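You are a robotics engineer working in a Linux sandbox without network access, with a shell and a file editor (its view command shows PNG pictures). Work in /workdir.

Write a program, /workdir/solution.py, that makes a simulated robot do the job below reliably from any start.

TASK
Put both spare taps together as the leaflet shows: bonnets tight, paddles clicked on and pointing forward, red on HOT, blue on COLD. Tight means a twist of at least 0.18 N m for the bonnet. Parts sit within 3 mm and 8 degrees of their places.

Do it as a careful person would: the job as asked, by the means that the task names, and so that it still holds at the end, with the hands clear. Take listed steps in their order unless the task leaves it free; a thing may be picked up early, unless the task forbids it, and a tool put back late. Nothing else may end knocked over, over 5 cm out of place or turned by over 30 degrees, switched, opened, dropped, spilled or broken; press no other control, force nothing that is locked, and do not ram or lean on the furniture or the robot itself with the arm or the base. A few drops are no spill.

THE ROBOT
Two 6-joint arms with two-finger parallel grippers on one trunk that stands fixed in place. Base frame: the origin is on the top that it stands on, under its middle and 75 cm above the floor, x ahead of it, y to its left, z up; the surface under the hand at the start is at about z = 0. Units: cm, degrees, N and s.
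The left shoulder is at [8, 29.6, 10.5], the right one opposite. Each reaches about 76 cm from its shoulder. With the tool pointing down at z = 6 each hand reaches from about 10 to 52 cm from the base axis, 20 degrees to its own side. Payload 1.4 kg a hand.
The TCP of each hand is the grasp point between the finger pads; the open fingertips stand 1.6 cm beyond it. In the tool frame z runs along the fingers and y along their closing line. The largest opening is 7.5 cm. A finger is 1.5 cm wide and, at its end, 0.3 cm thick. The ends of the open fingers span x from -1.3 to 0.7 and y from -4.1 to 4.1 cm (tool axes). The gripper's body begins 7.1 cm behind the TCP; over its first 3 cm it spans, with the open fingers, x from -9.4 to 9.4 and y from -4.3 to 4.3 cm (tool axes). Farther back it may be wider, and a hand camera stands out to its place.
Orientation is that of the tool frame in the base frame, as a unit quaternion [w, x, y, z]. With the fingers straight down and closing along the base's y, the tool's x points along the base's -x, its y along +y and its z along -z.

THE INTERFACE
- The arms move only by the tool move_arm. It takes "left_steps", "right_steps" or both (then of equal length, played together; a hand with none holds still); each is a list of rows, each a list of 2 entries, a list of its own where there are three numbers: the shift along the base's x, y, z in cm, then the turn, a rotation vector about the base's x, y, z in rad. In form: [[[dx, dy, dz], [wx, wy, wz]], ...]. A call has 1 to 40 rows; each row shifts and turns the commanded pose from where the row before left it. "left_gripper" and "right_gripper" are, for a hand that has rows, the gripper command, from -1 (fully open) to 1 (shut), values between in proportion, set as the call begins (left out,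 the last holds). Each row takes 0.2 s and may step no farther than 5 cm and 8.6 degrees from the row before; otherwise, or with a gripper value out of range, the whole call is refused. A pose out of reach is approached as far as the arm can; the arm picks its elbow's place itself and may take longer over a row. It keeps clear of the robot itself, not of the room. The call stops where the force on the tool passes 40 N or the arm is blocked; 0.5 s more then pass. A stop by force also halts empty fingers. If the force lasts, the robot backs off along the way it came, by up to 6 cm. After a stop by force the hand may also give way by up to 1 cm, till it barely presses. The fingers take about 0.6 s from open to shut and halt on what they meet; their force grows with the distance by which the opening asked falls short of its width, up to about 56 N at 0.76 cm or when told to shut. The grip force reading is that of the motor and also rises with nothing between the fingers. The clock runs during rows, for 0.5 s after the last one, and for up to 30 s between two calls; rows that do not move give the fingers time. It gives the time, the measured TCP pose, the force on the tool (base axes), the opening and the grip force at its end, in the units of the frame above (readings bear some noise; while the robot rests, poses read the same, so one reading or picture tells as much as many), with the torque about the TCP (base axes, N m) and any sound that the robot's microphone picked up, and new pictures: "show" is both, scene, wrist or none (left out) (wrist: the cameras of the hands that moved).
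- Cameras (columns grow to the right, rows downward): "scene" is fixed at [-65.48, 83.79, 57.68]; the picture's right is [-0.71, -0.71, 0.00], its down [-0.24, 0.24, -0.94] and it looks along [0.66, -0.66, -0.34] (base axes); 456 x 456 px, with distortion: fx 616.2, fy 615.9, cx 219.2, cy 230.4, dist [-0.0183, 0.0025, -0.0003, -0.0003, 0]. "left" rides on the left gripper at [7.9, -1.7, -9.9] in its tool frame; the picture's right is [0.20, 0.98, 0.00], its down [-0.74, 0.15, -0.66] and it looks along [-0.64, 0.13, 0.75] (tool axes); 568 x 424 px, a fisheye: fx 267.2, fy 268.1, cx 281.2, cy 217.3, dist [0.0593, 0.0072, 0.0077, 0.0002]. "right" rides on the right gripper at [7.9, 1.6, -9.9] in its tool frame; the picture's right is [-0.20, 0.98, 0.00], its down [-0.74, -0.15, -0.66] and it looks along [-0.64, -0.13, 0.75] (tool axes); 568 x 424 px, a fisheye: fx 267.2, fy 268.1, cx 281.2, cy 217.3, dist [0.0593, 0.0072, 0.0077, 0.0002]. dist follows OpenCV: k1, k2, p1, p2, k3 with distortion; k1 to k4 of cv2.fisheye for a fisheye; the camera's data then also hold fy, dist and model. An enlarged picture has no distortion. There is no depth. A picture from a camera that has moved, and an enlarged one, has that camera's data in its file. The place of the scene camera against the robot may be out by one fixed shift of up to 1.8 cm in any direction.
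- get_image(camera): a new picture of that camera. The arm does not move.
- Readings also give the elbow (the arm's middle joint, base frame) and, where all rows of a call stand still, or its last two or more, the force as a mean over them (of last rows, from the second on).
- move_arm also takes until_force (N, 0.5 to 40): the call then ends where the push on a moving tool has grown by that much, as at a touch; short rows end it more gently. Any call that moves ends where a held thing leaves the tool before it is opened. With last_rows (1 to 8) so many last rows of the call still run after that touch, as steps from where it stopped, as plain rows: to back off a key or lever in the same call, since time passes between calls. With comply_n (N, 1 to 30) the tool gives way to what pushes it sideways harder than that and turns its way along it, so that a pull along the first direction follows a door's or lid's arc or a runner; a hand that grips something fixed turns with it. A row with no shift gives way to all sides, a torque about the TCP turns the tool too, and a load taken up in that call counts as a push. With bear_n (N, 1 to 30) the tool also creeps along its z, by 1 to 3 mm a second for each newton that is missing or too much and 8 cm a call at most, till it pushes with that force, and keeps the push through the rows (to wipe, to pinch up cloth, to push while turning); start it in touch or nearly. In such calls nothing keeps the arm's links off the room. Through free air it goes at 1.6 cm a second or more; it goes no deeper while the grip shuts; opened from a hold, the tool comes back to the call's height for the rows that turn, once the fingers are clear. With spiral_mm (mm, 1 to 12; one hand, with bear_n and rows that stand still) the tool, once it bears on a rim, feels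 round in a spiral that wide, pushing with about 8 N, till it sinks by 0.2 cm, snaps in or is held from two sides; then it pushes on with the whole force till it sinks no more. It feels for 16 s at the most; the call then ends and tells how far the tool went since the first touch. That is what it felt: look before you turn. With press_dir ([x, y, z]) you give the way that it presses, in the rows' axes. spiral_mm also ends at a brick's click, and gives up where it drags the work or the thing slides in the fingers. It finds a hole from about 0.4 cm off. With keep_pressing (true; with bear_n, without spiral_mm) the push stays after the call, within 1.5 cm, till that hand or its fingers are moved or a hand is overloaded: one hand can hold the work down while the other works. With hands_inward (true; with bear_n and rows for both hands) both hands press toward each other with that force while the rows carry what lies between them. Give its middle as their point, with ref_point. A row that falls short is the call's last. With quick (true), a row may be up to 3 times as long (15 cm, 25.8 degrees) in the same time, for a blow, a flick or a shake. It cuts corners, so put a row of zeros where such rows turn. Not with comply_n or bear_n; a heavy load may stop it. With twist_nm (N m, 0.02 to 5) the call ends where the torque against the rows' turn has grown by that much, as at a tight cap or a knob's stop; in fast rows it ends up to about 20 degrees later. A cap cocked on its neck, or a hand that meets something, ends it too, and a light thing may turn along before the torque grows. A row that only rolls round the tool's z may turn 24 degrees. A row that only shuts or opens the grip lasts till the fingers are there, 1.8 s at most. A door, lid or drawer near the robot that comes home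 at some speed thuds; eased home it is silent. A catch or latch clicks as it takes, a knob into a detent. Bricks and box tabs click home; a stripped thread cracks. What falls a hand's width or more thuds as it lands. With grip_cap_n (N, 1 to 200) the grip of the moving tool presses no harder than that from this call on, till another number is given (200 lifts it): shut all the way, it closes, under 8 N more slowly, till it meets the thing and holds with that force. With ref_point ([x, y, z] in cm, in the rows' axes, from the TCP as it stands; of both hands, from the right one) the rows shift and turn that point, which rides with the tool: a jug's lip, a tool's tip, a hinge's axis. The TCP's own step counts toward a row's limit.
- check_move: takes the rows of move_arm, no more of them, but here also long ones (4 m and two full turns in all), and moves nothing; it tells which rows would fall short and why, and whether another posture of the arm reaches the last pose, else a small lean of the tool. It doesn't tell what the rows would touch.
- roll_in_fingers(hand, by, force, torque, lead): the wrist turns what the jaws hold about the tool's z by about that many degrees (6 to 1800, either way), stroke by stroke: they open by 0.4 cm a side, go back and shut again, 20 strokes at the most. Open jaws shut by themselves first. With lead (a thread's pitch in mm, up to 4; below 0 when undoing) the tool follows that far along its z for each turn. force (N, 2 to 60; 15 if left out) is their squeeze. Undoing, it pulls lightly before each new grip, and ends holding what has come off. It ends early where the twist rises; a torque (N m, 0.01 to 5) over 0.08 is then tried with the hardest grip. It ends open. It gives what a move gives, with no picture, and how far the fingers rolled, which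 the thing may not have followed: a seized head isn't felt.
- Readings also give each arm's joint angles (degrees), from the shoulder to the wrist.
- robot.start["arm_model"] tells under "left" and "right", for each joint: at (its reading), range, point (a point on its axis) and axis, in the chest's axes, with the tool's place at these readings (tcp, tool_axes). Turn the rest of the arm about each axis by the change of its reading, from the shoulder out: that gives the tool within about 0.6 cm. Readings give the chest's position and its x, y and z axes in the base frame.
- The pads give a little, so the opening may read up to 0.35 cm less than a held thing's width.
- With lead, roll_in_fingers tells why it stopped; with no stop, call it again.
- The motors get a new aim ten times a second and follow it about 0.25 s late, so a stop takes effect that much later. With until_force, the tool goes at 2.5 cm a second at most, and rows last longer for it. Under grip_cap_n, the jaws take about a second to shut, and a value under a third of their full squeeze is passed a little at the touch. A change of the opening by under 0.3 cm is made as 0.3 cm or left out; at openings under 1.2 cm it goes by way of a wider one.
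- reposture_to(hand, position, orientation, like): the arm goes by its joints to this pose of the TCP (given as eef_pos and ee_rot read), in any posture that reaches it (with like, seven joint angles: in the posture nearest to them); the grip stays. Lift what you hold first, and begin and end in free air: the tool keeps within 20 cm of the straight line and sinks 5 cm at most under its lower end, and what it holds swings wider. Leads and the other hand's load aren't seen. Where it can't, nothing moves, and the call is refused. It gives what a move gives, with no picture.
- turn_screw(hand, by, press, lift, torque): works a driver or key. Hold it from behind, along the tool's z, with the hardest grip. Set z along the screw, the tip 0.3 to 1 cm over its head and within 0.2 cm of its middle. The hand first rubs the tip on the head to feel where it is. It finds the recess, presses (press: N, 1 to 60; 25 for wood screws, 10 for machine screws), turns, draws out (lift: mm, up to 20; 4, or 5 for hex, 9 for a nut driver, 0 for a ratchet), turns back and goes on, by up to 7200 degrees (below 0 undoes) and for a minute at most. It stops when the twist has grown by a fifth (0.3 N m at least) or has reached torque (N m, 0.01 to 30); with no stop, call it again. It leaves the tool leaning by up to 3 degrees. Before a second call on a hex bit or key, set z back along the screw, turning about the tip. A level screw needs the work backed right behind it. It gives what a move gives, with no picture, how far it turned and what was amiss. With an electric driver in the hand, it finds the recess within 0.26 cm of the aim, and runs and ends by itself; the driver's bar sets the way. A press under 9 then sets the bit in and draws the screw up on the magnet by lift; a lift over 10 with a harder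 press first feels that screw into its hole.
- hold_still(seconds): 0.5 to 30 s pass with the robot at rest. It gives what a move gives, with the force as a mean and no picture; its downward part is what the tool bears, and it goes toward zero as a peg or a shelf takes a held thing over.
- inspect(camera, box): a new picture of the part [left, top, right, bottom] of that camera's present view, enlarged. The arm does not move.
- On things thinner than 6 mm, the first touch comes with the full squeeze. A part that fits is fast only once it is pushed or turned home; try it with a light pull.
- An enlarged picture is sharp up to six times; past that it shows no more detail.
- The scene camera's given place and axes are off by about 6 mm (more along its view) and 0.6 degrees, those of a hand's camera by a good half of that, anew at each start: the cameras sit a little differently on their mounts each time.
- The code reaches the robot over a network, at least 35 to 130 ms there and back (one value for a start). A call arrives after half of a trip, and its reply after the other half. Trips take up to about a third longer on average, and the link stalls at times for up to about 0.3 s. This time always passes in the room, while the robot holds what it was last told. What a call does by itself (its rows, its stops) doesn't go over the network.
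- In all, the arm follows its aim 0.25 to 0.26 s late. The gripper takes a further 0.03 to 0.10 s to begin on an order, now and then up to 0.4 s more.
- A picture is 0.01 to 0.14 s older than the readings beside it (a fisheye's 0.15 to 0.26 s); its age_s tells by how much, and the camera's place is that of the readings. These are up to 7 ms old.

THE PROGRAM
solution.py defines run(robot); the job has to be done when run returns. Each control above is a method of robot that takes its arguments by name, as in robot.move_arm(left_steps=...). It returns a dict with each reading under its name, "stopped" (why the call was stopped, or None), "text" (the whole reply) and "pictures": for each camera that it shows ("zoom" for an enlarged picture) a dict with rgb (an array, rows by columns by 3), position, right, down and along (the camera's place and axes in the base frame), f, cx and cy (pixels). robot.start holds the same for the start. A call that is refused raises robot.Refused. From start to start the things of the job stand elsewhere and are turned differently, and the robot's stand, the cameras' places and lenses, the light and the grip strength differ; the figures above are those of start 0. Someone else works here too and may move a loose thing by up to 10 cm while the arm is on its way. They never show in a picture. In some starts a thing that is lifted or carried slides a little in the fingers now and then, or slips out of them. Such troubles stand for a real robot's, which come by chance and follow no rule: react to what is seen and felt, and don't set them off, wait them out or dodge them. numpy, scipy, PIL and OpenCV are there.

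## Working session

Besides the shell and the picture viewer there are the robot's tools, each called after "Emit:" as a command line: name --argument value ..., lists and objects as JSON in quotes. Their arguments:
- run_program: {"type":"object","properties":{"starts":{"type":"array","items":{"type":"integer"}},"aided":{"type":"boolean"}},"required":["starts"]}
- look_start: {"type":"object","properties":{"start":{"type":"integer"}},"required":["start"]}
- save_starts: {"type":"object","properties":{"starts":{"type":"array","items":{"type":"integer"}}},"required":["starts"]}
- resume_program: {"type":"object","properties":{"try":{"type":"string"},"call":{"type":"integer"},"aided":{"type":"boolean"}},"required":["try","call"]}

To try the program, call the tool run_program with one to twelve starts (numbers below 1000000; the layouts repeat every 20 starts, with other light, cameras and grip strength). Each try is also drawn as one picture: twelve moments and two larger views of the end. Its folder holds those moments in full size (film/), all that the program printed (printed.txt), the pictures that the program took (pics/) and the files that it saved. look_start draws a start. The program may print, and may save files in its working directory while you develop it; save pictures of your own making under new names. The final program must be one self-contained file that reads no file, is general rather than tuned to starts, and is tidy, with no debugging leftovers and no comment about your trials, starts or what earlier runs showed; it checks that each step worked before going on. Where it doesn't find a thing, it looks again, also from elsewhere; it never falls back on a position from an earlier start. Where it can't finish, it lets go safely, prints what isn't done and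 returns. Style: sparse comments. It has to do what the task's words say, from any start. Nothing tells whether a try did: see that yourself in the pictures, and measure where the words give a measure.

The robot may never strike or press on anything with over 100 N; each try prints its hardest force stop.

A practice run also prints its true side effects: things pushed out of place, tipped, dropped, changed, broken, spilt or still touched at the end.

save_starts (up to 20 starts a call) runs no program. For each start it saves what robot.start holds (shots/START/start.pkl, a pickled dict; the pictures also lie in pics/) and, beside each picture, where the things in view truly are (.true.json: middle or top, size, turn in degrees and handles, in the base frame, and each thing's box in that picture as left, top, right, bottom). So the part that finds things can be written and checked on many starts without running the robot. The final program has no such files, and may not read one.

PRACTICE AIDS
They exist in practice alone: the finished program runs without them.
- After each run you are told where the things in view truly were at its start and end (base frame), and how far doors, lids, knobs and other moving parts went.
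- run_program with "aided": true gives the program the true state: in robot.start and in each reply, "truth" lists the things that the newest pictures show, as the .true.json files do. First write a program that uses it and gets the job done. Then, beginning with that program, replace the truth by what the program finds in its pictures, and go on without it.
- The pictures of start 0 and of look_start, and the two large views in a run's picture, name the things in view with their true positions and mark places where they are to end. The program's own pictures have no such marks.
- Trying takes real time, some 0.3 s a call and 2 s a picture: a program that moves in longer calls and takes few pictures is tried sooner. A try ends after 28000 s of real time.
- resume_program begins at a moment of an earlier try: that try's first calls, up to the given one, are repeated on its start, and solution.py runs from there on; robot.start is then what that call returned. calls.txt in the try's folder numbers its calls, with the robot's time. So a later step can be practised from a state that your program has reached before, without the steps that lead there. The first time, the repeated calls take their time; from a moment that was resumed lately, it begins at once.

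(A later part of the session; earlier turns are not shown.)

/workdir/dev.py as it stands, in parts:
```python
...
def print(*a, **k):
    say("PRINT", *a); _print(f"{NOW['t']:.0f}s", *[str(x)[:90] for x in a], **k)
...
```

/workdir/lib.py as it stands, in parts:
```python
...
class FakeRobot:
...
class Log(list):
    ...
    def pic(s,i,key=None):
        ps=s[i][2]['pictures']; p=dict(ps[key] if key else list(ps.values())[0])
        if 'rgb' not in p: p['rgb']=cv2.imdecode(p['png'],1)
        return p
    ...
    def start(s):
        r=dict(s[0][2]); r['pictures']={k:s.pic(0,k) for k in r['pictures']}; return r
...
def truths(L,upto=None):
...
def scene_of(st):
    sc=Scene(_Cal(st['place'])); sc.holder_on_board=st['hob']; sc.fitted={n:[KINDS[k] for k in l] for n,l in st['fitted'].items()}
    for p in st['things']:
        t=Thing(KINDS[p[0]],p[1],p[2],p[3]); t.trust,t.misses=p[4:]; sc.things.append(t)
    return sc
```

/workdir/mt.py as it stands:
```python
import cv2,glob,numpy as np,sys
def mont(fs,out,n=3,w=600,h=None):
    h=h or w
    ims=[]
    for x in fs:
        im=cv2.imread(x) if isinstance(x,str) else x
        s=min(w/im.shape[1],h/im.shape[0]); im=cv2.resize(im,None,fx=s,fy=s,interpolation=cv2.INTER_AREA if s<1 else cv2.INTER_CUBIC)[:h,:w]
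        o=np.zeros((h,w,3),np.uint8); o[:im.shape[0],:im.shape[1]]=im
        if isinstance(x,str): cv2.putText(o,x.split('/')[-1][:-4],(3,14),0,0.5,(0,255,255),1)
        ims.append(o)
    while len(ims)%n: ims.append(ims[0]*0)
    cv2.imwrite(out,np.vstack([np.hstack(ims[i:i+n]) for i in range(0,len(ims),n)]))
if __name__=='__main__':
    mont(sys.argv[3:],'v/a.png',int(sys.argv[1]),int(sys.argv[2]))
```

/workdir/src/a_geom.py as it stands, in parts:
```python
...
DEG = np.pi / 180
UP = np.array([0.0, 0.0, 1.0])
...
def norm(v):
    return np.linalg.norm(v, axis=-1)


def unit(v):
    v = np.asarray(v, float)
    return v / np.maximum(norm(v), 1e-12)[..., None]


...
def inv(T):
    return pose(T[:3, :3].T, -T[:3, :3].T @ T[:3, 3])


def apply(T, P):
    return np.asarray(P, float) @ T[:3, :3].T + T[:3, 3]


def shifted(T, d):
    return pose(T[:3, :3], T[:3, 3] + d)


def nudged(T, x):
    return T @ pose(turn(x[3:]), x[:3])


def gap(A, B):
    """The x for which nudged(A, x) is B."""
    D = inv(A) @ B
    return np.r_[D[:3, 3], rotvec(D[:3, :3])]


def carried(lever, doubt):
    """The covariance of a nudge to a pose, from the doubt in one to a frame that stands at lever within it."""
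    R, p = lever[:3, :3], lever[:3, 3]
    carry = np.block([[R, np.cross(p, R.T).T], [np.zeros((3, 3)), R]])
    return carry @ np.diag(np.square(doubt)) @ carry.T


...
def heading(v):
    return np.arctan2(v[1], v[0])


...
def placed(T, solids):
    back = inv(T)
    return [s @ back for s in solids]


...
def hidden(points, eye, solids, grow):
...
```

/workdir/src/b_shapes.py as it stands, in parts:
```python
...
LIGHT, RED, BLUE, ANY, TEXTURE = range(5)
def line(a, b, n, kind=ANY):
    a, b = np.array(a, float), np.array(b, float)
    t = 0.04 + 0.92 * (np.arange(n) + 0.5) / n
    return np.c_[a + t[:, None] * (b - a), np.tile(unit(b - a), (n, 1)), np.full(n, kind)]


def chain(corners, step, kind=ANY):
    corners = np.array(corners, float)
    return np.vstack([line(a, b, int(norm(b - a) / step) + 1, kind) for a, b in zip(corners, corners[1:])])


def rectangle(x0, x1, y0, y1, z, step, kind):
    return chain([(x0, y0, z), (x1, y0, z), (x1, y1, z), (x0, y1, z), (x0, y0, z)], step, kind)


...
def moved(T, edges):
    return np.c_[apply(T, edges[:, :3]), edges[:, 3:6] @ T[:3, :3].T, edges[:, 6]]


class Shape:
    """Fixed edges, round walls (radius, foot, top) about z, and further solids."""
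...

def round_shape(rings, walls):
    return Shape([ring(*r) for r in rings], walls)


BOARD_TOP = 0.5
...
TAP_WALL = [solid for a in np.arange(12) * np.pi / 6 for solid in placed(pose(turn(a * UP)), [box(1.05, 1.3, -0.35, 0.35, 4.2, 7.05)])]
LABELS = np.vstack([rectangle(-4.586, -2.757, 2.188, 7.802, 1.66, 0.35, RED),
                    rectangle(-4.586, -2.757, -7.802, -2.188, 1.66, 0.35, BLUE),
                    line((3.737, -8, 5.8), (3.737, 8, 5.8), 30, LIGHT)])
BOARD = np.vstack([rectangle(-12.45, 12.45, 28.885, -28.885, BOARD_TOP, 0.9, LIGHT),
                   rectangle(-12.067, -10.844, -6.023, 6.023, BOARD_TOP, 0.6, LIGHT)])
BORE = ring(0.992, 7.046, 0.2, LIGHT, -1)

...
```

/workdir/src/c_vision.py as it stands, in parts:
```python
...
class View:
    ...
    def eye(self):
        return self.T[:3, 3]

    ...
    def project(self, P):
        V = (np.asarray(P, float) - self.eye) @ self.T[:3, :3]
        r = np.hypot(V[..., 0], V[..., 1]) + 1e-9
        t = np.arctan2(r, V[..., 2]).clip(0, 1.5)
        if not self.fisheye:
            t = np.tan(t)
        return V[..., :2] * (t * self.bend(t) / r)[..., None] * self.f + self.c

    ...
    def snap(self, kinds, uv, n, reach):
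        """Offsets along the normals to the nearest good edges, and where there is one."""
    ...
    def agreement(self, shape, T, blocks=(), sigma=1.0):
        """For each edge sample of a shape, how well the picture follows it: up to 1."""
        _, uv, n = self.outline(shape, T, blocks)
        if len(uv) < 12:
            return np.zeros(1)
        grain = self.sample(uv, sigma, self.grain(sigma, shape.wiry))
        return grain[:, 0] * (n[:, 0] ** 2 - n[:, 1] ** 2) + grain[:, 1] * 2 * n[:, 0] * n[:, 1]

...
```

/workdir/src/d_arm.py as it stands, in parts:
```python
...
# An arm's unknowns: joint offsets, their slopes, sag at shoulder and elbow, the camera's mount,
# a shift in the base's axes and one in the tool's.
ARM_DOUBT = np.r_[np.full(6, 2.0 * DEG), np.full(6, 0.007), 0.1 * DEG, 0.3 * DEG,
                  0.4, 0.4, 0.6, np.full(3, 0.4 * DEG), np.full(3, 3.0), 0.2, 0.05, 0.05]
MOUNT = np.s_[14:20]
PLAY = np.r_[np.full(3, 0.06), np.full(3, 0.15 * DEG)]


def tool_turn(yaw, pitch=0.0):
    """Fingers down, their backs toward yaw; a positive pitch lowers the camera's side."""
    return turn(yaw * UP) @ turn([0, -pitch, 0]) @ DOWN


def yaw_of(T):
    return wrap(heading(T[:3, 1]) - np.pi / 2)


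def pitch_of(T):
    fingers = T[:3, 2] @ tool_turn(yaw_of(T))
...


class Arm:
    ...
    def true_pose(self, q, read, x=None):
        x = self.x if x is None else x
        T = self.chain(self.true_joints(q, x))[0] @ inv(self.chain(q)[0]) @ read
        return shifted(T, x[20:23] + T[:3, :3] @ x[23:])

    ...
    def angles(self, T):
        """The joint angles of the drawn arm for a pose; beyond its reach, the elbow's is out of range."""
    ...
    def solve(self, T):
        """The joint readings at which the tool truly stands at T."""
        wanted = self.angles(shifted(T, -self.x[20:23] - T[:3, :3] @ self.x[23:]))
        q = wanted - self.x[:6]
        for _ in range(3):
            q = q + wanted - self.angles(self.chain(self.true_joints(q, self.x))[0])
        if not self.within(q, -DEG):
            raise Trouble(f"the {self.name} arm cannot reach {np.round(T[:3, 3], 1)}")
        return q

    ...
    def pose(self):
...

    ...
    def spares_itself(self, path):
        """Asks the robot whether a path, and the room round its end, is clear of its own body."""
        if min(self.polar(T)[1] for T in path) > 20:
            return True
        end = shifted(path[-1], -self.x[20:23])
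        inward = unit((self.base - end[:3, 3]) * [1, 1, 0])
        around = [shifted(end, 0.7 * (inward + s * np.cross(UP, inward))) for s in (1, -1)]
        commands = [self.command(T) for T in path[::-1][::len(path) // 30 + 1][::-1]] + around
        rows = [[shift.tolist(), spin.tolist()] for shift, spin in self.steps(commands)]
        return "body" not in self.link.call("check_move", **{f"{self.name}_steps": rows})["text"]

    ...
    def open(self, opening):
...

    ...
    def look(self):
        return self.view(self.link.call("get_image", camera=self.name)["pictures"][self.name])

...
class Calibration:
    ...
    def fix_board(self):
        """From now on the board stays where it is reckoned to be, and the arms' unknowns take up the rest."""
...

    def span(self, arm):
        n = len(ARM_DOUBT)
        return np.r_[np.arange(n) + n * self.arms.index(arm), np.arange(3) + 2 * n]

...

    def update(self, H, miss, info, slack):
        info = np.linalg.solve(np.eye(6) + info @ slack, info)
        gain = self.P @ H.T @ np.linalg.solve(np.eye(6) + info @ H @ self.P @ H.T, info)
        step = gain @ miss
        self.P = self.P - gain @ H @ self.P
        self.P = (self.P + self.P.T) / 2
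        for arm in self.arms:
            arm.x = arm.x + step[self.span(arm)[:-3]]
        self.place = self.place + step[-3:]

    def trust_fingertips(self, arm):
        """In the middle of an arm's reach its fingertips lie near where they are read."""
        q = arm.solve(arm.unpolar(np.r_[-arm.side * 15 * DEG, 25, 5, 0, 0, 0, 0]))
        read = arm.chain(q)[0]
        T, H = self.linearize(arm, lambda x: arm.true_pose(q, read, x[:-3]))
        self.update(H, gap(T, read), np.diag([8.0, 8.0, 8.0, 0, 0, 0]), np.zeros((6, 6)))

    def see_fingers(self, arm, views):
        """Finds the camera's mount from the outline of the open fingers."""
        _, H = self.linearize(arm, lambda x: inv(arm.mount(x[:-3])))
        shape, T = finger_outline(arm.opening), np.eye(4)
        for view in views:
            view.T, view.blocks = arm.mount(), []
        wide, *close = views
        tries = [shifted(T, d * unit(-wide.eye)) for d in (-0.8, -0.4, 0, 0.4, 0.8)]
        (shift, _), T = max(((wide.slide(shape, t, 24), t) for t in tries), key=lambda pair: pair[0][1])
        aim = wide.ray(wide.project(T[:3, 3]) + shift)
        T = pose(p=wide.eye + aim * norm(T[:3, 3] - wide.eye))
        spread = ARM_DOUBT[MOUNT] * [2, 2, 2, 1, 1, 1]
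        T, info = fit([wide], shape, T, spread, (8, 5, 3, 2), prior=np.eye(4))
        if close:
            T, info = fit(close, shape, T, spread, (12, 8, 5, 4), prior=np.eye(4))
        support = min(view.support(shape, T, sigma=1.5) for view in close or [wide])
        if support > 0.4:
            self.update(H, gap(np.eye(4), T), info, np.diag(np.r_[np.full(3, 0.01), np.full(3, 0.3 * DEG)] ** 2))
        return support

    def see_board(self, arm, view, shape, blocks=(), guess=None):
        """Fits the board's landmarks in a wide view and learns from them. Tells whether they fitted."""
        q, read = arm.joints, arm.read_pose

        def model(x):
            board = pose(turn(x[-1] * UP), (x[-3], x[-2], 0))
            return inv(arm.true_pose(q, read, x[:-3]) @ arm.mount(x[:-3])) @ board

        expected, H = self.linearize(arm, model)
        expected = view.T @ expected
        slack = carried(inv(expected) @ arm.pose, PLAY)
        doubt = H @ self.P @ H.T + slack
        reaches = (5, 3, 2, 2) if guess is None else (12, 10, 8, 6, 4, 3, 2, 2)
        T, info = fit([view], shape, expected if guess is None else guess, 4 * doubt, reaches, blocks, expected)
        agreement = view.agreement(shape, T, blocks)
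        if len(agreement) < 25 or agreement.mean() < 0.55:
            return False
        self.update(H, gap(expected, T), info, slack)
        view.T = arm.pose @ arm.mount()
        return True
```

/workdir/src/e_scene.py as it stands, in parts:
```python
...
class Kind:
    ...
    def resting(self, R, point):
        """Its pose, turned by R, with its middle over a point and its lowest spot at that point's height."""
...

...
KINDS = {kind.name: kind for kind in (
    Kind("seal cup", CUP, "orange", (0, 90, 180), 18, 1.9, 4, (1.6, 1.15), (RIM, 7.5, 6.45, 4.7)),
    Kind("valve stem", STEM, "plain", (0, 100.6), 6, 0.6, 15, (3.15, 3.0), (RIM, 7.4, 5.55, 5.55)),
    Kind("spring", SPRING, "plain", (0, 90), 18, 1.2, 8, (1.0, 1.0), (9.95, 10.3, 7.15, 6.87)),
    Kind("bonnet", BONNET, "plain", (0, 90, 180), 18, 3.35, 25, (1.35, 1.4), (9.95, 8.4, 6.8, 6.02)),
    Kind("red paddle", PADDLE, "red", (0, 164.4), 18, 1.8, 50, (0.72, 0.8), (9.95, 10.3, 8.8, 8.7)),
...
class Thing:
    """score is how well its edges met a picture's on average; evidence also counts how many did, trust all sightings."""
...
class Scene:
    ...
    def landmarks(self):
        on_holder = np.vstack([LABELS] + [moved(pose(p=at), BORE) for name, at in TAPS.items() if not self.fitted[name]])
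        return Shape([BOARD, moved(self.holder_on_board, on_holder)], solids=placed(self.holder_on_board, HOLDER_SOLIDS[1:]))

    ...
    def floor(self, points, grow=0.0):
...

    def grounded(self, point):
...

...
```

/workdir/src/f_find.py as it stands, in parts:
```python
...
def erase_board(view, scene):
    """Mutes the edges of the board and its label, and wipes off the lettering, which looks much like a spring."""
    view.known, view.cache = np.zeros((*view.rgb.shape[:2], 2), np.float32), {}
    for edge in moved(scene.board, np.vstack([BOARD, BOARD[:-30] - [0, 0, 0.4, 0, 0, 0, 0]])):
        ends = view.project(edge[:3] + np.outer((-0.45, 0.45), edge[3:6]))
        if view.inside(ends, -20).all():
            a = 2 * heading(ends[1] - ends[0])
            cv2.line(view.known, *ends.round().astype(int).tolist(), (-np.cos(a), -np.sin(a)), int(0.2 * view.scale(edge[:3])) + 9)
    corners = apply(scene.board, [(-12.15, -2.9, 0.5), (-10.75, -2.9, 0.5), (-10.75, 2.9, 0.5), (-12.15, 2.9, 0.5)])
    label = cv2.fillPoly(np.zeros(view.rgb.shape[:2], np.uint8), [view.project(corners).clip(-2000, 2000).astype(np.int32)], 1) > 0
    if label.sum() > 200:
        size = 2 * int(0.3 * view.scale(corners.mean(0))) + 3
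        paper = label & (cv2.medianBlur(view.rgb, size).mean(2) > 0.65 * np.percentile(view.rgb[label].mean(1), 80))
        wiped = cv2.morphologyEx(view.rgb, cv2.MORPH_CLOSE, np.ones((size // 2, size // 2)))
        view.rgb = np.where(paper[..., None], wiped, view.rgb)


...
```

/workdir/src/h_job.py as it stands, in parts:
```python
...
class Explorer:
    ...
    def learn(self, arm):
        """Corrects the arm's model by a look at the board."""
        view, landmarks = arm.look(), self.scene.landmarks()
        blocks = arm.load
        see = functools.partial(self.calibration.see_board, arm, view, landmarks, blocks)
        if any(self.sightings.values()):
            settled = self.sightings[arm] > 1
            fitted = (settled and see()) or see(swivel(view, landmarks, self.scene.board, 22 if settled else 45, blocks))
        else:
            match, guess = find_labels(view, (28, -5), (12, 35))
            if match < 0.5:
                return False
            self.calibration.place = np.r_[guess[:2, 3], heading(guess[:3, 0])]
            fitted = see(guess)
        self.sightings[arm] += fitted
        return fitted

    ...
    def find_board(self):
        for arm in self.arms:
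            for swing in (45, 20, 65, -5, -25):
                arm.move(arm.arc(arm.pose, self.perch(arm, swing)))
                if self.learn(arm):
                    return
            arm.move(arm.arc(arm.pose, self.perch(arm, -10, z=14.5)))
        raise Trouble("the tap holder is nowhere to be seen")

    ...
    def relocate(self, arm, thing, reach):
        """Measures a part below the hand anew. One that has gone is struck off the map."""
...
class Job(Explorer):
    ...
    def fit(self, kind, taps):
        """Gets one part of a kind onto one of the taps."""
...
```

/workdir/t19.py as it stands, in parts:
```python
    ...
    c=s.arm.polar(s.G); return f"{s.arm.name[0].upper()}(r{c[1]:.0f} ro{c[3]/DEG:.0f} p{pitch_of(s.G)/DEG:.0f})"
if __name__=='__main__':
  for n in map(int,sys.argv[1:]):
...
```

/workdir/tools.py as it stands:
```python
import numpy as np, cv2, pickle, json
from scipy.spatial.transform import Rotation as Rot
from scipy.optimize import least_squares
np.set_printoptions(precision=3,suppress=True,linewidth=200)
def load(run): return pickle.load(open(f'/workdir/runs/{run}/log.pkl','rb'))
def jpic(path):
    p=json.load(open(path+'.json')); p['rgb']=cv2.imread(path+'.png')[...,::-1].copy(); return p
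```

```bash
cd /workdir && python3 - <<'E'
import re
def sub(path, a, b, n=1):
    s=open(path).read(); assert s.count(a)>=1,(path,a); open(path,'w').write(s.replace(a,b,n))
sub('src/d_arm.py','''# a shift in the base's axes and one in the tool's.
ARM_DOUBT = np.r_[np.full(6, 2.0 * DEG), np.full(6, 0.007), 0.1 * DEG, 0.3 * DEG,
                  0.4, 0.4, 0.6, np.full(3, 0.4 * DEG), np.full(3, 3.0), 0.2, 0.05, 0.05]
MOUNT = np.s_[14:20]
PLAY = np.r_[np.full(3, 0.06), np.full(3, 0.15 * DEG)]
''','''# a shift in the base's axes, one in the tool's, and a nudge of the tool that holds only near one posture.
ARM_DOUBT = np.r_[np.full(6, 2.0 * DEG), np.full(6, 0.007), 0.1 * DEG, 0.3 * DEG,
                  0.4, 0.4, 0.6, np.full(3, 0.4 * DEG), np.full(3, 3.0), 0.2, 0.05, 0.05,
                  np.full(3, 0.1), np.full(3, 0.3 * DEG)]
MOUNT, LOCAL = np.s_[14:20], np.s_[26:32]
''')
sub('src/d_arm.py','''        return shifted(T, x[20:23] + T[:3, :3] @ x[23:])''','''        return nudged(shifted(T, x[20:23] + T[:3, :3] @ x[23:26]), x[LOCAL])''')
sub('src/d_arm.py','''        wanted = self.angles(shifted(T, -self.x[20:23] - T[:3, :3] @ self.x[23:]))''','''        T = nudged(T, -self.x[LOCAL])
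        wanted = self.angles(shifted(T, -self.x[20:23] - T[:3, :3] @ self.x[23:26]))''')
sub('src/d_arm.py','''    def span(self, arm):''','''    def forget_nudge(self, arm):
        local = self.span(arm)[LOCAL]
        arm.x[LOCAL] = self.P[local] = self.P[:, local] = 0
        self.P[local, local] = ARM_DOUBT[LOCAL] ** 2

    def span(self, arm):''')
sub('src/d_arm.py','''        slack = carried(inv(expected) @ arm.pose, PLAY)
        doubt = H @ self.P @ H.T + slack
        reaches = (5, 3, 2, 2) if guess is None else (12, 10, 8, 6, 4, 3, 2, 2)
        T, info = fit([view], shape, expected if guess is None else guess, 4 * doubt, reaches, blocks, expected)
''','''        start = expected if guess is None else guess
        T, info = fit([view], shape, start, 4 * H @ self.P @ H.T, (12, 10, 8, 6, 4, 3, 2, 2), blocks, expected)
''')
sub('src/d_arm.py','''        self.update(H, gap(expected, T), info, slack)
''','''        self.update(H, gap(expected, T), info)
''')
sub('src/d_arm.py','''    def update(self, H, miss, info, slack):
        info = np.linalg.solve(np.eye(6) + info @ slack, info)
''','''    def update(self, H, miss, info, slack=(0,) * 6):
        info = np.linalg.solve(np.eye(6) + info * np.square(slack), info)
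''')
sub('src/d_arm.py',''', np.diag([8.0, 8.0, 8.0, 0, 0, 0]), np.zeros((6, 6)))''',''', np.diag([8.0, 8.0, 8.0, 0, 0, 0]))''')
sub('src/d_arm.py','''np.diag(np.r_[np.full(3, 0.01), np.full(3, 0.3 * DEG)] ** 2))''','''np.r_[np.full(3, 0.01), np.full(3, 0.3 * DEG)])''')
sub('src/b_shapes.py','''def round_shape(rings, walls):''','''class Landmarks(Shape):
    """The board's outline and some marks on it, sampled evenly as seen from the eye."""

    def edges(self, eye):
        outline = BOARD.copy()
        outline[((eye - outline[:, :3]) * np.cross(UP, outline[:, 3:6])).sum(1) > 0, 2] = 0.03
        found = np.vstack([outline, self.fixed])
        sight = found[:, :3] - eye
        span = MARK_STEP * norm(np.cross(found[:, 3:6], unit(sight))) / norm(sight)
        found = found[np.diff(np.floor(np.cumsum(span) / 0.022), prepend=0) > 0]
        return found[~hidden(found[:, :3], eye, self.solids, -0.025)]


def round_shape(rings, walls):''')
sub('src/b_shapes.py','''LABELS = np.vstack([rectangle(-4.586, -2.757, 2.188, 7.802, 1.66, 0.35, RED),
                    rectangle(-4.586, -2.757, -7.802, -2.188, 1.66, 0.35, BLUE),
                    line((3.737, -8, 5.8), (3.737, 8, 5.8), 30, LIGHT)])
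BOARD = np.vstack([rectangle(-12.45, 12.45, 28.885, -28.885, BOARD_TOP, 0.9, LIGHT),
                   rectangle(-12.067, -10.844, -6.023, 6.023, BOARD_TOP, 0.6, LIGHT)])
''','''MARK_STEP = 0.2
LABELS = np.vstack([rectangle(-4.586, -2.757, 2.188, 7.802, 1.66, MARK_STEP, RED),
                    rectangle(-4.586, -2.757, -7.802, -2.188, 1.66, MARK_STEP, BLUE),
                    chain([(3.737, -8, 5.8), (3.737, 8, 5.8)], MARK_STEP, LIGHT)])
BOARD = rectangle(-12.45, 12.45, 28.885, -28.885, BOARD_TOP, MARK_STEP, LIGHT)
TAG = rectangle(-12.067, -10.844, -6.023, 6.023, BOARD_TOP, MARK_STEP, LIGHT)
''')
sub('src/e_scene.py','''        return Shape([BOARD, moved(self.holder_on_board, on_holder)], solids=''','''        return Landmarks([TAG, moved(self.holder_on_board, on_holder)], solids=''')
sub('src/f_find.py','''np.vstack([BOARD, BOARD[:-30] - [0, 0, 0.4, 0, 0, 0, 0]])):''','''np.vstack([TAG, BOARD, BOARD - [0, 0, 0.4, 0, 0, 0, 0]])[::4]):''')
sub('src/h_job.py','''        view, landmarks = arm.look(), self.scene.landmarks()
''','''        self.calibration.forget_nudge(arm)
        view, landmarks = arm.look(), self.scene.landmarks()
''')
E
cat > t26.py <<'E'
# replays the calibration of a logged run with the present code; compares located parts with the truth
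from lib import *
import sys
np.set_printoptions(precision=1,suppress=True,linewidth=200)
def replay(run,verbose=False,hook=None):
    L=Log(run); job=Job(FakeRobot(L.start())); arms={a.name:a for a in job.arms}; hy=truths(L)['tap holder'][0]['centre']
    fing={}; fixed=False; out=[]
    for i,(n,k,r) in enumerate(L):
        if n in('note','refused','check_move','start'): continue
        job.link.last.update({a:b for a,b in r.items() if a not in('pictures','view')})
        m=r.get('view')
        if not m: continue
        a=arms[m['arm']]
        a.held=m['held'] and Thing(KINDS[m['held'][0]],m['held'][1])
        if m['state']:
            if not fixed: job.calibration.fix_board(); fixed=True
            job.scene.fitted={n_:[KINDS[k_] for k_ in l] for n_,l in m['state']['fitted'].items()}
        if 'ok' in m:
            a.look=lambda: a.view(L.pic(i)); before=a.pose; ok=job.learn(a)
            v=a.look(); ag=v.agreement(job.scene.landmarks(),job.scene.board,a.load)
            if verbose: print(i,a.name[0],ok,'sup %.2f n %d'%(ag.mean(),len(ag)),'z %.0f pitch %.0f'%(a.pose[2,3],pitch_of(a.pose)/DEG),'local',a.x[LOCAL][:3]*10,a.x[LOCAL][3:]/DEG)
        elif not m['state'] and not any(job.sightings.values()) and m['opening']>7:
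            if n=='get_image': fing=[a.view(L.pic(i))]
            else:
                fing.append(a.view(L.pic(i)))
                if len(fing)==3: job.calibration.see_fingers(a,fing)
        elif m['drawn'] and m['state'] and n=='inspect':
            v=a.view(L.pic(i)); v.tool=a.pose; v.meta=m
            B=pose(p=(hy[0],hy[1],0))@inv(job.scene.board)
            out.append((i,v,B,job.scene.board,r.get('truth') or [],k['box']))
    return L,out
if __name__=='__main__':
  E={}
  for run in sys.argv[2:]:
    L,out=replay(run,sys.argv[1]=='v')
    for i,v,B,board,truth,bx in out:
        m=v.meta
        if m['held'] or bx[2]-bx[0]>150 or len(m['drawn'])!=1: continue
        k,T=m['drawn'][0]
        if k=='tap' or T[2,3]>3: continue
        old=scene_of(m['state']); sc=scene_of(dict(m['state'],place=np.r_[board[:2,3],heading(board[:3,0])],things=[]))
        T0=board@inv(old.board)@T; th=Thing(KINDS[k],KINDS[k].resting(T0[:3,:3],sc.grounded(apply(T0,KINDS[k].middle))))
        seen=relocate(v,sc,th,.5)
        if not seen: print(i,k,'not seen'); continue
        mid=apply(B@seen.T,KINDS[k].middle); mo=apply(B@T0,KINDS[k].middle)
        c=min((x for x in truth if x['name']==k),key=lambda x:norm(np.array(x['centre'])-mid),default=None)
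        if c is None: continue
        R=tool_turn(yaw_of(v.tool)); e=(mid-c['centre'])@R*10; eo=(mo-c['centre'])@R*10
        if sys.argv[1]!='q': print(i,k,m['arm'][0],'z %.1f pitch %.0f'%(v.tool[2,3],pitch_of(v.tool)/DEG),'new',e,'old',eo,'%.2f'%seen.score)
        E.setdefault('new',[]).append(e); E.setdefault('old',[]).append(eo)
  for k,e in E.items(): print(k,len(e),'mean',np.mean(e,0).round(2).tolist(),'sd',np.std(e,0).round(2).tolist())
E
timeout 500 python3 t26.py v 017_start103 017_start117
```

```text
10 r True sup 0.91 n 202 z 16 pitch -2 local [-0.   0.   0.1] [ 0.  0. -0.]
12 r True sup 0.89 n 204 z 16 pitch -0 local [ 0.1 -0.1 -0. ] [ 0.1  0.  -0. ]
14 r True sup 0.88 n 171 z 16 pitch -0 local [0.1 0.3 0.1] [ 0.   0.1 -0. ]
18 l True sup 0.86 n 175 z 16 pitch 13 local [0.  0.  0.1] [-0. -0. -0.]
20 l True sup 0.86 n 214 z 14 pitch 0 local [-0.  -0.   0.2] [-0.   0.   0.1]
22 l True sup 0.82 n 139 z 16 pitch 11 local [-0.5 -0.1 -0.2] [ 0.1 -0.  -0. ]
24 l True sup 0.85 n 194 z 15 pitch 1 local [-0.3 -0.4  0.2] [ 0.1 -0.1  0.1]
28 l True sup 0.87 n 145 z 16 pitch 0 local [-0.6  0.   0.3] [-0.  -0.1 -0.1]
32 l True sup 0.93 n 57 z 16 pitch 0 local [-0.5 -0.3 -0.5] [ 0.3 -0.3 -0.2]
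37 r True sup 0.97 n 66 z 16 pitch -0 local [-0.1  0.4 -0.2] [-0.5  0.1  0.1]
40 r True sup 0.96 n 82 z 16 pitch 0 local [ 0.5 -0.1 -0.4] [-0.6 -0.2 -0. ]
44 r True sup 0.96 n 111 z 16 pitch 0 local [ 0.2 -0.3 -0.1] [-0.3 -0.3 -0.1]
47 r True sup 0.93 n 222 z 16 pitch -0 local [0.2 0.2 0.1] [ 0.2 -0.  -0.1]
51 r True sup 0.89 n 174 z 8 pitch -0 local [ 0.  -0.9  1.3] [ 0.6  0.1 -0.1]
62 r True sup 0.93 n 199 z 8 pitch 0 local [-0.3 -1.4  0.3] [ 0.5 -0.  -0.1]
69 r True sup 0.93 n 188 z 8 pitch -0 local [-0.2 -1.2  0.8] [ 0.6 -0.1  0.1]
79 r True sup 0.92 n 208 z 12 pitch -0 local [-0.2  0.3 -0.4] [ 0.1 -0.2 -0.2]
97 r True sup 0.92 n 122 z 8 pitch -0 local [ 0.3 -0.7  0.1] [0.3 0.1 0. ]
114 l True sup 0.86 n 218 z 14 pitch 0 local [-0.2  0.8  0.5] [-0.2  0.1 -0.2]
118 l True sup 0.84 n 109 z 16 pitch -0 local [ 0.3  0.  -0.5] [ 0.2 -0.  -0. ]
121 l True sup 0.92 n 64 z 16 pitch -0 local [-0.3 -0.2 -0.3] [ 0.2 -0.1 -0.1]
126 r True sup 0.92 n 184 z 14 pitch 0 local [ 0.1  0.2 -0.2] [ 0.2 -0.   0.1]
129 r True sup 0.94 n 205 z 14 pitch -1 local [-0.6  1.1  0.6] [ 0.3  0.3 -0.2]
135 l True sup 0.85 n 159 z 15 pitch 0 local [0.1 0.2 0.6] [ 0.1  0.1 -0.1]
139 l True sup 0.87 n 166 z 16 pitch -0 local [-1.1 -0.3  1.2] [ 0.1  0.3 -0.1]
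142 l True sup 0.83 n 144 z 15 pitch -0 local [-0.6 -0.7 -0.3] [0. 0. 0.]
145 l True sup 0.91 n 120 z 16 pitch 0 local [-0.3 -0.7 -0.2] [-0.1 -0.1  0.1]
149 l True sup 0.86 n 148 z 16 pitch 0 local [ 0.5  0.5 -0.7] [ 0.1 -0.3 -0.1]
152 l True sup 0.88 n 107 z 16 pitch 0 local [ 0.3  0.7 -0.8] [ 0.2 -0.4 -0. ]
155 l True sup 0.95 n 46 z 16 pitch 0 local [-0.7  0.1 -0.6] [ 0.3 -0.4 -0.2]
159 l True sup 0.96 n 31 z 16 pitch 0 local [-0.6 -0.2 -0.7] [ 0.5 -0.4 -0.1]
163 r True sup 0.96 n 41 z 16 pitch -0 local [ 0.4  0.9 -0.6] [-0.4  0.1  0. ]
167 r True sup 0.96 n 57 z 16 pitch -0 local [-0.1  0.2 -1.3] [-0.4  0.1  0.2]
170 r True sup 0.96 n 69 z 16 pitch -0 local [-0.3  0.  -0.9] [-0.3  0.1  0.2]
174 r True sup 0.96 n 85 z 16 pitch -0 local [-0.3 -0.1 -0.6] [-0.2  0.1  0.1]
177 r True sup 0.95 n 137 z 16 pitch -0 local [ 0.1 -0.5 -0. ] [-0.2 -0.  -0.1]
181 r True sup 0.93 n 203 z 16 pitch 0 local [ 0.  -0.4  0.2] [ 0.1 -0.   0.1]
184 r True sup 0.91 n 174 z 16 pitch -0 local [0.8 1.  0.9] [ 0.6  0.2 -0.2]
188 r True sup 0.88 n 154 z 16 pitch -1 local [1.  1.8 0.3] [ 0.5  0.3 -0.3]
193 l True sup 0.87 n 218 z 14 pitch 1 local [-0.4  0.9  0.3] [-0.2  0.  -0.1]
197 l True sup 0.86 n 152 z 16 pitch -0 local [ 0.3 -0.2 -0. ] [-0.   0.1  0. ]
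200 l True sup 0.84 n 81 z 16 pitch -0 local [ 0.6  0.3 -0.4] [ 0.1  0.2 -0. ]
205 r True sup 0.93 n 155 z 14 pitch 0 local [-0.1  0.7 -0.8] [-0.1  0.1  0.1]
208 r True sup 0.91 n 164 z 15 pitch -0 local [-0.7  0.7  0. ] [-0.1  0.1 -0.1]
215 l True sup 0.87 n 151 z 14 pitch 0 local [0.6 0.3 0.4] [ 0.   0.3 -0.1]
219 l True sup 0.85 n 160 z 16 pitch -0 local [-1.5 -0.2  0.6] [0.  0.3 0.1]
223 l True sup 0.82 n 98 z 16 pitch -0 local [-0.3 -0.   0.3] [-0. -0.  0.]
227 l True sup 0.93 n 101 z 16 pitch 0 local [ 0.6  0.6 -0.9] [-0.1 -0.4  0. ]
230 l True sup 0.88 n 98 z 16 pitch 1 local [ 0.4  1.  -0.6] [ 0.1 -0.4 -0. ]
234 l True sup 0.96 n 47 z 16 pitch 1 local [ 0.4  0.9 -0.5] [ 0.3 -0.5 -0.2]
238 r False sup 0.53 n 15 z 16 pitch 0 local [0. 0. 0.] [0. 0. 0.]
242 r True sup 0.95 n 55 z 16 pitch -0 local [ 0.1  0.  -1.2] [-0.2  0.2  0.1]
246 r True sup 0.96 n 71 z 16 pitch -0 local [ 0.1 -0.1 -1.1] [-0.2  0.1  0.1]
249 r True sup 0.95 n 106 z 16 pitch -0 local [-0.7 -0.9 -0.3] [-0.2 -0.   0. ]
253 r True sup 0.94 n 149 z 16 pitch 0 local [-0.5 -0.6  0.1] [-0.1 -0.2 -0.1]
256 r True sup 0.94 n 194 z 14 pitch 0 local [-0.4 -0.8 -0.4] [ 0.1 -0.5  0.1]
260 r True sup 0.92 n 199 z 16 pitch 0 local [0.1 0.7 2.1] [ 0.7 -0.1  0. ]
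266 l True sup 0.90 n 172 z 14 pitch 0 local [0.6 0.5 1.2] [-0.2  0.2 -0.1]
269 l True sup 0.87 n 193 z 15 pitch 0 local [ 0.  -0.3  0. ] [-0.2 -0.1  0. ]
275 r True sup 0.96 n 111 z 16 pitch 0 local [ 0.1 -0.1 -0.1] [-0.5 -0.2 -0.1]
278 r True sup 0.94 n 203 z 16 pitch -0 local [-0.   0.4  0.8] [0.3 0.2 0.1]
283 l True sup 0.89 n 139 z 16 pitch -1 local [ 0.5 -0.2  1.1] [-0.3  0.5 -0. ]
287 l True sup 0.89 n 167 z 16 pitch -0 local [ 0.4 -0.1  0.9] [-0.4  0.1  0. ]
291 l True sup 0.87 n 183 z 15 pitch 0 local [ 0.3  0.7 -0.5] [ 0.1 -0.1  0. ]
295 l True sup 0.85 n 104 z 16 pitch 0 local [ 0.1 -0.4  0. ] [ 0.1 -0.1  0.1]
298 l True sup 0.92 n 63 z 16 pitch 0 local [-0.3 -0.2 -0.3] [ 0.3 -0.1 -0.2]
301 l True sup 0.92 n 47 z 16 pitch -0 local [-0.3 -0.6 -0.5] [ 0.3 -0.1 -0.2]
305 l False sup 0.43 n 21 z 16 pitch -0 local [0. 0. 0.] [0. 0. 0.]
308 l False sup 0.00 n 1 z 16 pitch -0 local [0. 0. 0.] [0. 0. 0.]
312 l False sup 0.00 n 1 z 16 pitch 0 local [0. 0. 0.] [0. 0. 0.]
316 r True sup 0.98 n 46 z 15 pitch 1 local [-0.8  0.3 -0.8] [-0.5 -0.4 -0.1]
319 r True sup 0.97 n 61 z 16 pitch -0 local [ 0.  -0.6 -1. ] [-0.6 -0.2  0.2]
323 r True sup 0.93 n 180 z 16 pitch 0 local [0.4 0.2 0.1] [-0.2 -0.3  0.2]
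327 r True sup 0.93 n 181 z 9 pitch -0 local [ 0.3  0.  -0.8] [ 0.2  0.3 -0.2]
337 r True sup 0.96 n 160 z 12 pitch 0 local [ 0.1  0.5 -1.1] [ 0.4 -0.1 -0.2]
357 r True sup 0.95 n 241 z 9 pitch -0 local [-0.2 -0.1  0.5] [ 0.1  0.  -0.3]
369 r True sup 0.95 n 207 z 13 pitch -0 local [-0.  -0.8 -0.5] [ 0.2 -0.3  0.1]
396 l True sup 0.95 n 39 z 9 pitch 46 local [-0.1  1.5  0.1] [-0.1 -0.1  0.1]
409 l True sup 0.88 n 152 z 9 pitch 45 local [ 1.5  1.  -0.1] [-0.2  0.5  0.5]
419 r True sup 0.95 n 190 z 9 pitch 0 local [-0.1 -1.3  0.9] [ 0.6 -0.   0.1]
429 r True sup 0.96 n 155 z 14 pitch -0 local [ 0.3 -0.2 -0.8] [ 0.4 -0.  -0.2]
447 r True sup 0.98 n 91 z 8 pitch 15 local [-1.1 -0.5 -1.2] [-0.1  0.2  0. ]
458 r True sup 0.96 n 186 z 14 pitch 14 local [ 0.9 -0.6 -0.1] [ 0.3  0.2 -0.1]
477 l True sup 0.91 n 168 z 7 pitch 15 local [0.4 0.8 0.4] [-0.3  0.1 -0.1]
488 l True sup 0.89 n 185 z 14 pitch 16 local [-0.3  0.6 -0.9] [-0.2 -0.1  0.2]
511 l True sup 0.90 n 189 z 14 pitch 11 local [ 0.1 -0.2 -0.4] [0.  0.1 0.3]
529 l True sup 0.89 n 196 z 14 pitch 9 local [ 0.   1.5 -0. ] [-0.2  0.1 -0. ]
53 seal cup r z 7.5 pitch -0 new [-0.9 -0.1 -1.6] old [-1.2  0.9 -2.8] 0.84
55 seal cup r z 5.4 pitch -0 new [-0.6 -0.5 -0.7] old [-0.9  0.3 -1.9] 0.86
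71 seal cup r z 7.7 pitch -0 new [-1.  -0.2 -0.7] old [-0.7  1.3 -1.5] 0.93
73 seal cup r z 5.5 pitch 0 new [-1.2 -0.1 -0.2] old [-1.1  1.2 -0.9] 0.94
99 seal cup r z 8.0 pitch -0 new [-0.5 -0.1 -1.1] old [-0.8  0.5 -1.2] 0.87
101 seal cup r z 5.4 pitch 0 new [-0.3 -1.  -0.9] old [-0.7 -0.5 -0.9] 0.89
329 seal cup r z 9.0 pitch -0 new [-0.2  0.3 -1.1] old [-0.5  0.7 -0.6] 0.94
331 seal cup r z 6.5 pitch -1 new [-0.3  0.7 -1.3] old [-0.5  1.  -0.8] 0.92
359 valve stem r z 9.3 pitch -0 new [-0.8  0.1 -1.7] old [-1.   0.3 -2. ] 0.85
362 valve stem r z 7.1 pitch -0 new [-0.7  0.1 -1.3] old [-0.8  0.3 -1.7] 0.82
398 valve stem l z 8.6 pitch 46 new [-0.4 -0.7 -1.8] old [-1.2 -5.  -1.7] 0.57
401 valve stem l z 6.4 pitch 46 new [-1.5  0.7 -1.4] old [-0.7 -3.7 -1.7] 0.56
421 valve stem r z 9.2 pitch 0 new [-0.6  0.3 -1.7] old [-0.6  1.7 -2.3] 0.86
423 valve stem r z 7.0 pitch -0 new [-0.8 -0.  -2.1] old [-0.6  1.1 -3.1] 0.80
449 spring r z 7.5 pitch 15 new [-2.5  1.1  0. ] old [-1.8  1.7  0.8] 0.76
451 spring r z 4.6 pitch 15 new [-1.7  1.5 -0. ] old [-0.9  2.1  1.1] 0.76
479 spring l z 7.1 pitch 15 new [-1.3 -0.2 -0.1] old [-4.8 -0.9  0.3] 0.65
482 spring l z 4.6 pitch 15 new [-0.7 -0.6 -0.1] old [-5.  -2.4  0.2] 0.62
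10 r True sup 0.90 n 205 z 16 pitch -0 local [0.  0.  0.1] [0. 0. 0.]
12 r True sup 0.90 n 207 z 16 pitch 0 local [ 0.  -0.3  0.1] [0.1 0.  0. ]
14 r True sup 0.87 n 182 z 16 pitch -1 local [0.2 0.1 0. ] [-0.   0.1  0. ]
18 l True sup 0.89 n 169 z 16 pitch 10 local [0.1 0.  0.1] [-0.1  0.   0. ]
20 l True sup 0.89 n 224 z 16 pitch 0 local [0.  0.3 0. ] [-0.1 -0.1  0.1]
22 l True sup 0.86 n 119 z 16 pitch 11 local [-0.5 -0.1 -0.4] [ 0.1  0.1 -0. ]
24 l True sup 0.88 n 136 z 16 pitch 1 local [-0.5 -0.4  0.2] [-0.  -0.2  0.1]
28 l True sup 0.89 n 188 z 14 pitch -0 local [-0.1  0.7 -0.1] [ 0.1 -0.  -0.3]
33 l True sup 0.92 n 59 z 16 pitch 1 local [-0.6 -0.5 -0.6] [ 0.4 -0.3 -0.2]
37 r True sup 0.94 n 53 z 16 pitch -0 local [-0.1  0.3 -0.3] [-0.3  0.   0.1]
40 r True sup 0.94 n 65 z 16 pitch -0 local [-0.4 -0.4 -0.2] [-0.3  0.1  0.2]
43 r True sup 0.94 n 89 z 16 pitch 0 local [ 0.9 -0.8 -0.3] [-0.5 -0.1 -0.1]
47 r True sup 0.93 n 121 z 16 pitch 0 local [ 0.4 -0.1 -0. ] [-0.4 -0.2 -0.2]
50 r True sup 0.89 n 226 z 16 pitch 0 local [0.2 0.3 0.4] [ 0.3 -0.  -0.1]
54 r True sup 0.88 n 251 z 8 pitch -1 local [-0.6 -1.2  0.6] [ 0.6 -0.1  0. ]
64 r True sup 0.89 n 218 z 12 pitch -0 local [ 0.1  0.1 -0.1] [ 0.3 -0.2 -0.1]
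81 r True sup 0.85 n 153 z 8 pitch -0 local [-0.3 -0.7  0.2] [ 0.5  0.  -0.1]
92 r True sup 0.93 n 164 z 8 pitch -0 local [-0.1  0.7  0.7] [ 0.6  0.3 -0.3]
99 r True sup 0.92 n 202 z 8 pitch 0 local [0.3 0.8 1.2] [ 0.5  0.1 -0.4]
109 r True sup 0.92 n 171 z 12 pitch -0 local [ 0.2  0.5 -1. ] [ 0.4 -0.1 -0.1]
136 r True sup 0.88 n 229 z 9 pitch -1 local [0.2 0.4 0.5] [ 0.1  0.2 -0.1]
148 r True sup 0.90 n 219 z 14 pitch -0 local [ 0.3  1.2 -0.6] [ 0.1 -0.1 -0.2]
166 r True sup 0.91 n 220 z 13 pitch -1 local [ 0.1  0.1 -0.8] [ 0.2 -0.1 -0. ]
180 r True sup 0.91 n 221 z 13 pitch -4 local [ 0.  -0.1 -0.3] [-0.  -0.2  0. ]
205 l True sup 0.82 n 104 z 9 pitch -0 local [-0.1  0.2 -0.2] [ 0.1  0.  -0.1]
220 l True sup 0.89 n 121 z 16 pitch -1 local [ 0.4 -0.5  1. ] [-0.4  0.4  0.1]
230 l True sup 0.84 n 107 z 9 pitch 14 local [ 0.6 -0.3 -0.4] [ 0.2 -0.   0.1]
245 l True sup 0.89 n 156 z 16 pitch 0 local [-0.6 -0.2  1.1] [ 0.   0.3 -0.1]
251 l True sup 0.80 n 116 z 9 pitch -0 local [ 0.1 -0.4 -0.7] [0. 0. 0.]
268 l True sup 0.89 n 179 z 12 pitch 1 local [1.  1.5 1.7] [ 0.5 -0.7 -0.6]
300 l True sup 0.90 n 159 z 13 pitch -1 local [-0.3 -0.  -0.4] [0.1 0.2 0.2]
332 r True sup 0.89 n 237 z 7 pitch -0 local [ 0.1 -1.  -0.5] [-0.2 -0.   0.1]
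344 r True sup 0.90 n 221 z 14 pitch 0 local [ 0.1 -0.7 -0.3] [ 0.1 -0.1  0.1]
360 l True sup 0.93 n 88 z 7 pitch 15 local [-0.5  1.  -1.4] [ 0.1 -0.2  0. ]
371 l True sup 0.94 n 182 z 14 pitch 16 local [ 0.1  0.8 -1.4] [-0.1  0.1  0.2]
391 r True sup 0.94 n 114 z 8 pitch -0 local [-1.2 -0.5 -1.8] [-0.3  0.3  0.1]
405 r True sup 0.93 n 195 z 8 pitch 0 local [-1.  -0.4 -1. ] [-0.2 -0.4 -0. ]
416 r True sup 0.91 n 206 z 14 pitch 0 local [ 0.5  0.4 -0.5] [ 0.1 -0.1 -0.1]
432 r True sup 0.86 n 177 z 12 pitch -0 local [ 0.4 -1.   0.5] [-0.2  0.1  0.1]
56 seal cup r z 7.7 pitch -1 new [-1.4  0.3 -1.3] old [-1.2  1.3 -1.8] 0.91
58 seal cup r z 5.4 pitch 0 new [-1.3  0.7 -0.4] old [-1.   1.5 -0.8] 0.91
83 seal cup r z 7.9 pitch -0 new [-1.5 -0.1 -2.6] old [-1.4  0.3 -2.8] 0.85
85 seal cup r z 5.6 pitch 0 new [-1.9 -1.3 -1.6] old [-1.8 -1.1 -1.8] 0.87
101 seal cup r z 7.8 pitch 0 new [-1.3 -0.2 -0.9] old [-1.8 -1.1 -2.2] 0.91
103 seal cup r z 5.4 pitch 0 new [-1.6  0.7 -0.3] old [-1.9 -0.3 -1.6] 0.92
138 valve stem r z 9.3 pitch -1 new [-0.6  0.  -1.9] old [-0.9 -0.1 -2.3] 0.81
141 valve stem r z 7.0 pitch -0 new [-0.3  1.6 -1.2] old [-0.3  1.5 -1.9] 0.77
207 valve stem l z 9.1 pitch -0 new [-0.7 -0.2 -1.1] old [ 0.5 -1.7 -0.5] 0.76
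216 valve stem l z 6.5 pitch 0 new [-0.8 -1.1 -0.9] old [ 0.5 -1.7 -0.5] 0.69
232 valve stem l z 9.0 pitch 14 new [-0.4 -0.6 -1.2] old [-2.3 -1.1  0.1] 0.71
241 valve stem not seen
253 valve stem l z 9.2 pitch -0 new [-0.6 -0.4 -1.3] old [-1.3 -0.6 -0.5] 0.78
261 valve stem l z 6.6 pitch -0 new [-0.1 -1.1 -1.9] old [-0.9 -1.6 -0.8] 0.68
334 spring r z 7.2 pitch -0 new [-1.4 -0.   0. ] old [-1.   1.2  0.3] 0.67
337 spring r z 4.6 pitch 0 new [-0.   0.7 -0.1] old [0.1 2.1 0.4] 0.62
362 spring l z 7.3 pitch 15 new [-1.  -0.5 -0.2] old [-1.  -2.   0.5] 0.76
364 spring l z 4.7 pitch 15 new [-1.1 -0.2  0.1] old [-0.  -1.9  0.8] 0.73
393 bonnet r z 7.7 pitch -0 new [-0.   0.3 -2.2] old [ 1.   0.5 -0.5] 0.91
395 bonnet r z 5.2 pitch -0 new [-0.5 -0.2 -0.6] old [0.7 0.  1.1] 0.88
407 bonnet r z 7.7 pitch 0 new [-0.7  0.4 -1.1] old [-0.   1.  -0.2] 0.93
409 bonnet r z 5.2 pitch 0 new [0.4 0.2 0.5] old [0.9 0.9 1.4] 0.93
new 39 mean [-0.84, 0.01, -0.97] sd [0.59, 0.64, 0.74]
old 39 mean [-0.95, -0.06, -0.88] sd [1.19, 1.58, 1.18]
```

```bash
cd /workdir && cat > t27.py <<'E'
# bundle adjustment of the landmark edges over logged wide views
from lib import *
import sys
np.set_printoptions(precision=3,suppress=True,linewidth=200)
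views=[]
for run in sys.argv[1:]:
    L=Log(run)
    for i in L.views():
        m=L[i][2]['view']
        if not m.get('ok') or not m['state']: continue
        v=L.view(i); sc=scene_of(m['state']); lm=sc.landmarks(); blocks=placed(m['tool']@m['held'][1],KINDS[m['held'][0]].shape.solids) if m['held'] else []
        T,info=fit([v],lm,sc.board,carried(inv(sc.board)@m['tool'],[.3,.3,.3,.02,.02,.02]),(12,8,5,3,2,2),blocks)
        e,uv,n=v.outline(lm,T,blocks)
        if len(e)<120: continue
        d,ok=v.snap(e[:,6],uv,n,2); ok&=np.abs(d)<1.5
        v.cache={}; v.rgb=v.rgb[:1,:1]
        views.append((v,T,e[ok],(uv+d[:,None]*n)[ok],n[ok]))
print(len(views))
def group(e):
    x,y,z=e[:3]; t=e[3:6]
    side='x' if abs(t[1])>.7 else 'y'
    if abs(x)>12.4 or abs(y)>28.8: return 'board %s%s %s'%(side,'+-'[int((x if side=='x' else y)<0)] if side=='x' else '', 'top' if z>.3 else 'bot')
    if z<.6: return 'tag '+side+(' %.1f'%x if side=='x' else '')
    if z<2: return 'label '+side+' %.1f'%(x if side=='x' else abs(y))
    return 'wall' if z<6 else 'bore'
G=sorted({group(e) for v in views for e in v[2]}); print(G)
# unknowns: per group, shift along the level normal (left of tangent) ; heights of labels, wall, bore ; lens f, cx, cy, k1 ; edge bias px
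K=len(G); names=G+['z label','z wall','z bore','z top','f','cx','cy','k1','px']
A=np.zeros((len(names),)*2); b=np.zeros(len(names)); rs=[]
for v,T,e,uv,n in views:
    g=np.array([G.index(group(x)) for x in e]); P=e[:,:3]
    f=lambda T,P:((v.project(apply(T,P))-uv)*n).sum(1)
    r=f(T,P); Jp=np.array([f(nudged(T,d*1e-4),P)-r for d in np.eye(6)]).T/1e-4
    dn=(f(T,P+1e-4*np.cross(UP,e[:,3:6]))-r)/1e-4; dz=(f(T,P+1e-4*UP)-r)/1e-4
    J=np.zeros((len(r),len(names))); J[np.arange(len(r)),g]=dn
    nm=np.array(G)[g]
    for j,key in enumerate(('label','wall','bore','top')): J[:,K+j]=dz*np.array([key in s for s in nm])
    p=v.project(apply(T,P))-v.c; rr=norm(p)/v.f[0]
    J[:,K+4]=(p*n).sum(1)/100; J[:,K+5]=n[:,0]; J[:,K+6]=n[:,1]; J[:,K+7]=(p*n).sum(1)*rr**2/100; J[:,K+8]=1
    Q=np.eye(len(r))-Jp@np.linalg.solve(Jp.T@Jp+np.diag([1,1,1,300,300,300]),Jp.T)
    w=1/(1+(Q@r/.5)**2)
    A+=J.T@Q@(w[:,None]*(Q@J)); b+=J.T@Q@(w*(Q@r)); rs.append(Q@r)
print('rms',np.concatenate(rs).std())
for free in ('geom','geom+px','all'):
    sd=np.r_[np.full(K,.05),np.full(4,.05),np.full(4,1. if free=='all' else 1e-5),.5 if free!='geom' else 1e-5]
    x=-np.linalg.solve(A/.1+np.diag(sd**-2.),b/.1)
    print(free,'gain',-(b@x+.5*x@A@x)*2/len(np.concatenate(rs)),{n:round(float(a),3) for n,a in zip(names,x)})
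E
timeout 500 python3 t27.py 017_start103 017_start117
```

```text
71
['board x+ top', 'board x- bot', 'board x- top', 'board y bot', 'board y top', 'label x -2.8', 'label x -4.6', 'label y 2.2', 'label y 7.8', 'tag x -10.8', 'tag x -12.1', 'tag y']
rms 0.24423575681744075
geom gain 0.010982942536929245 {'board x+ top': 0.022, 'board x- bot': 0.01, 'board x- top': -0.019, 'board y bot': -0.015, 'board y top': 0.042, 'label x -2.8': 0.006, 'label x -4.6': -0.012, 'label y 2.2': -0.003, 'label y 7.8': 0.009, 'tag x -10.8': 0.005, 'tag x -12.1': -0.008, 'tag y': 0.023, 'z label': -0.056, 'z wall': -0.0, 'z bore': -0.0, 'z top': -0.11, 'f': -0.0, 'cx': -0.0, 'cy': 0.0, 'k1': -0.0, 'px': -0.0}
geom+px gain 0.013488989644424925 {'board x+ top': 0.032, 'board x- bot': 0.027, 'board x- top': -0.002, 'board y bot': -0.022, 'board y top': 0.047, 'label x -2.8': 0.033, 'label x -4.6': 0.02, 'label y 2.2': 0.023, 'label y 7.8': 0.046, 'tag x -10.8': 0.023, 'tag x -12.1': 0.027, 'tag y': 0.06, 'z label': -0.064, 'z wall': -0.0, 'z bore': -0.0, 'z top': -0.093, 'f': 0.0, 'cx': -0.0, 'cy': 0.0, 'k1': -0.0, 'px': -0.314}
all gain 0.014082869602974094 {'board x+ top': 0.04, 'board x- bot': 0.029, 'board x- top': 0.001, 'board y bot': -0.021, 'board y top': 0.037, 'label x -2.8': 0.033, 'label x -4.6': 0.02, 'label y 2.2': 0.025, 'label y 7.8': 0.044, 'tag x -10.8': 0.025, 'tag x -12.1': 0.027, 'tag y': 0.061, 'z label': -0.062, 'z wall': -0.0, 'z bore': -0.0, 'z top': -0.099, 'f': 0.322, 'cx': -0.87, 'cy': 0.578, 'k1': -0.109, 'px': -0.323}
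```

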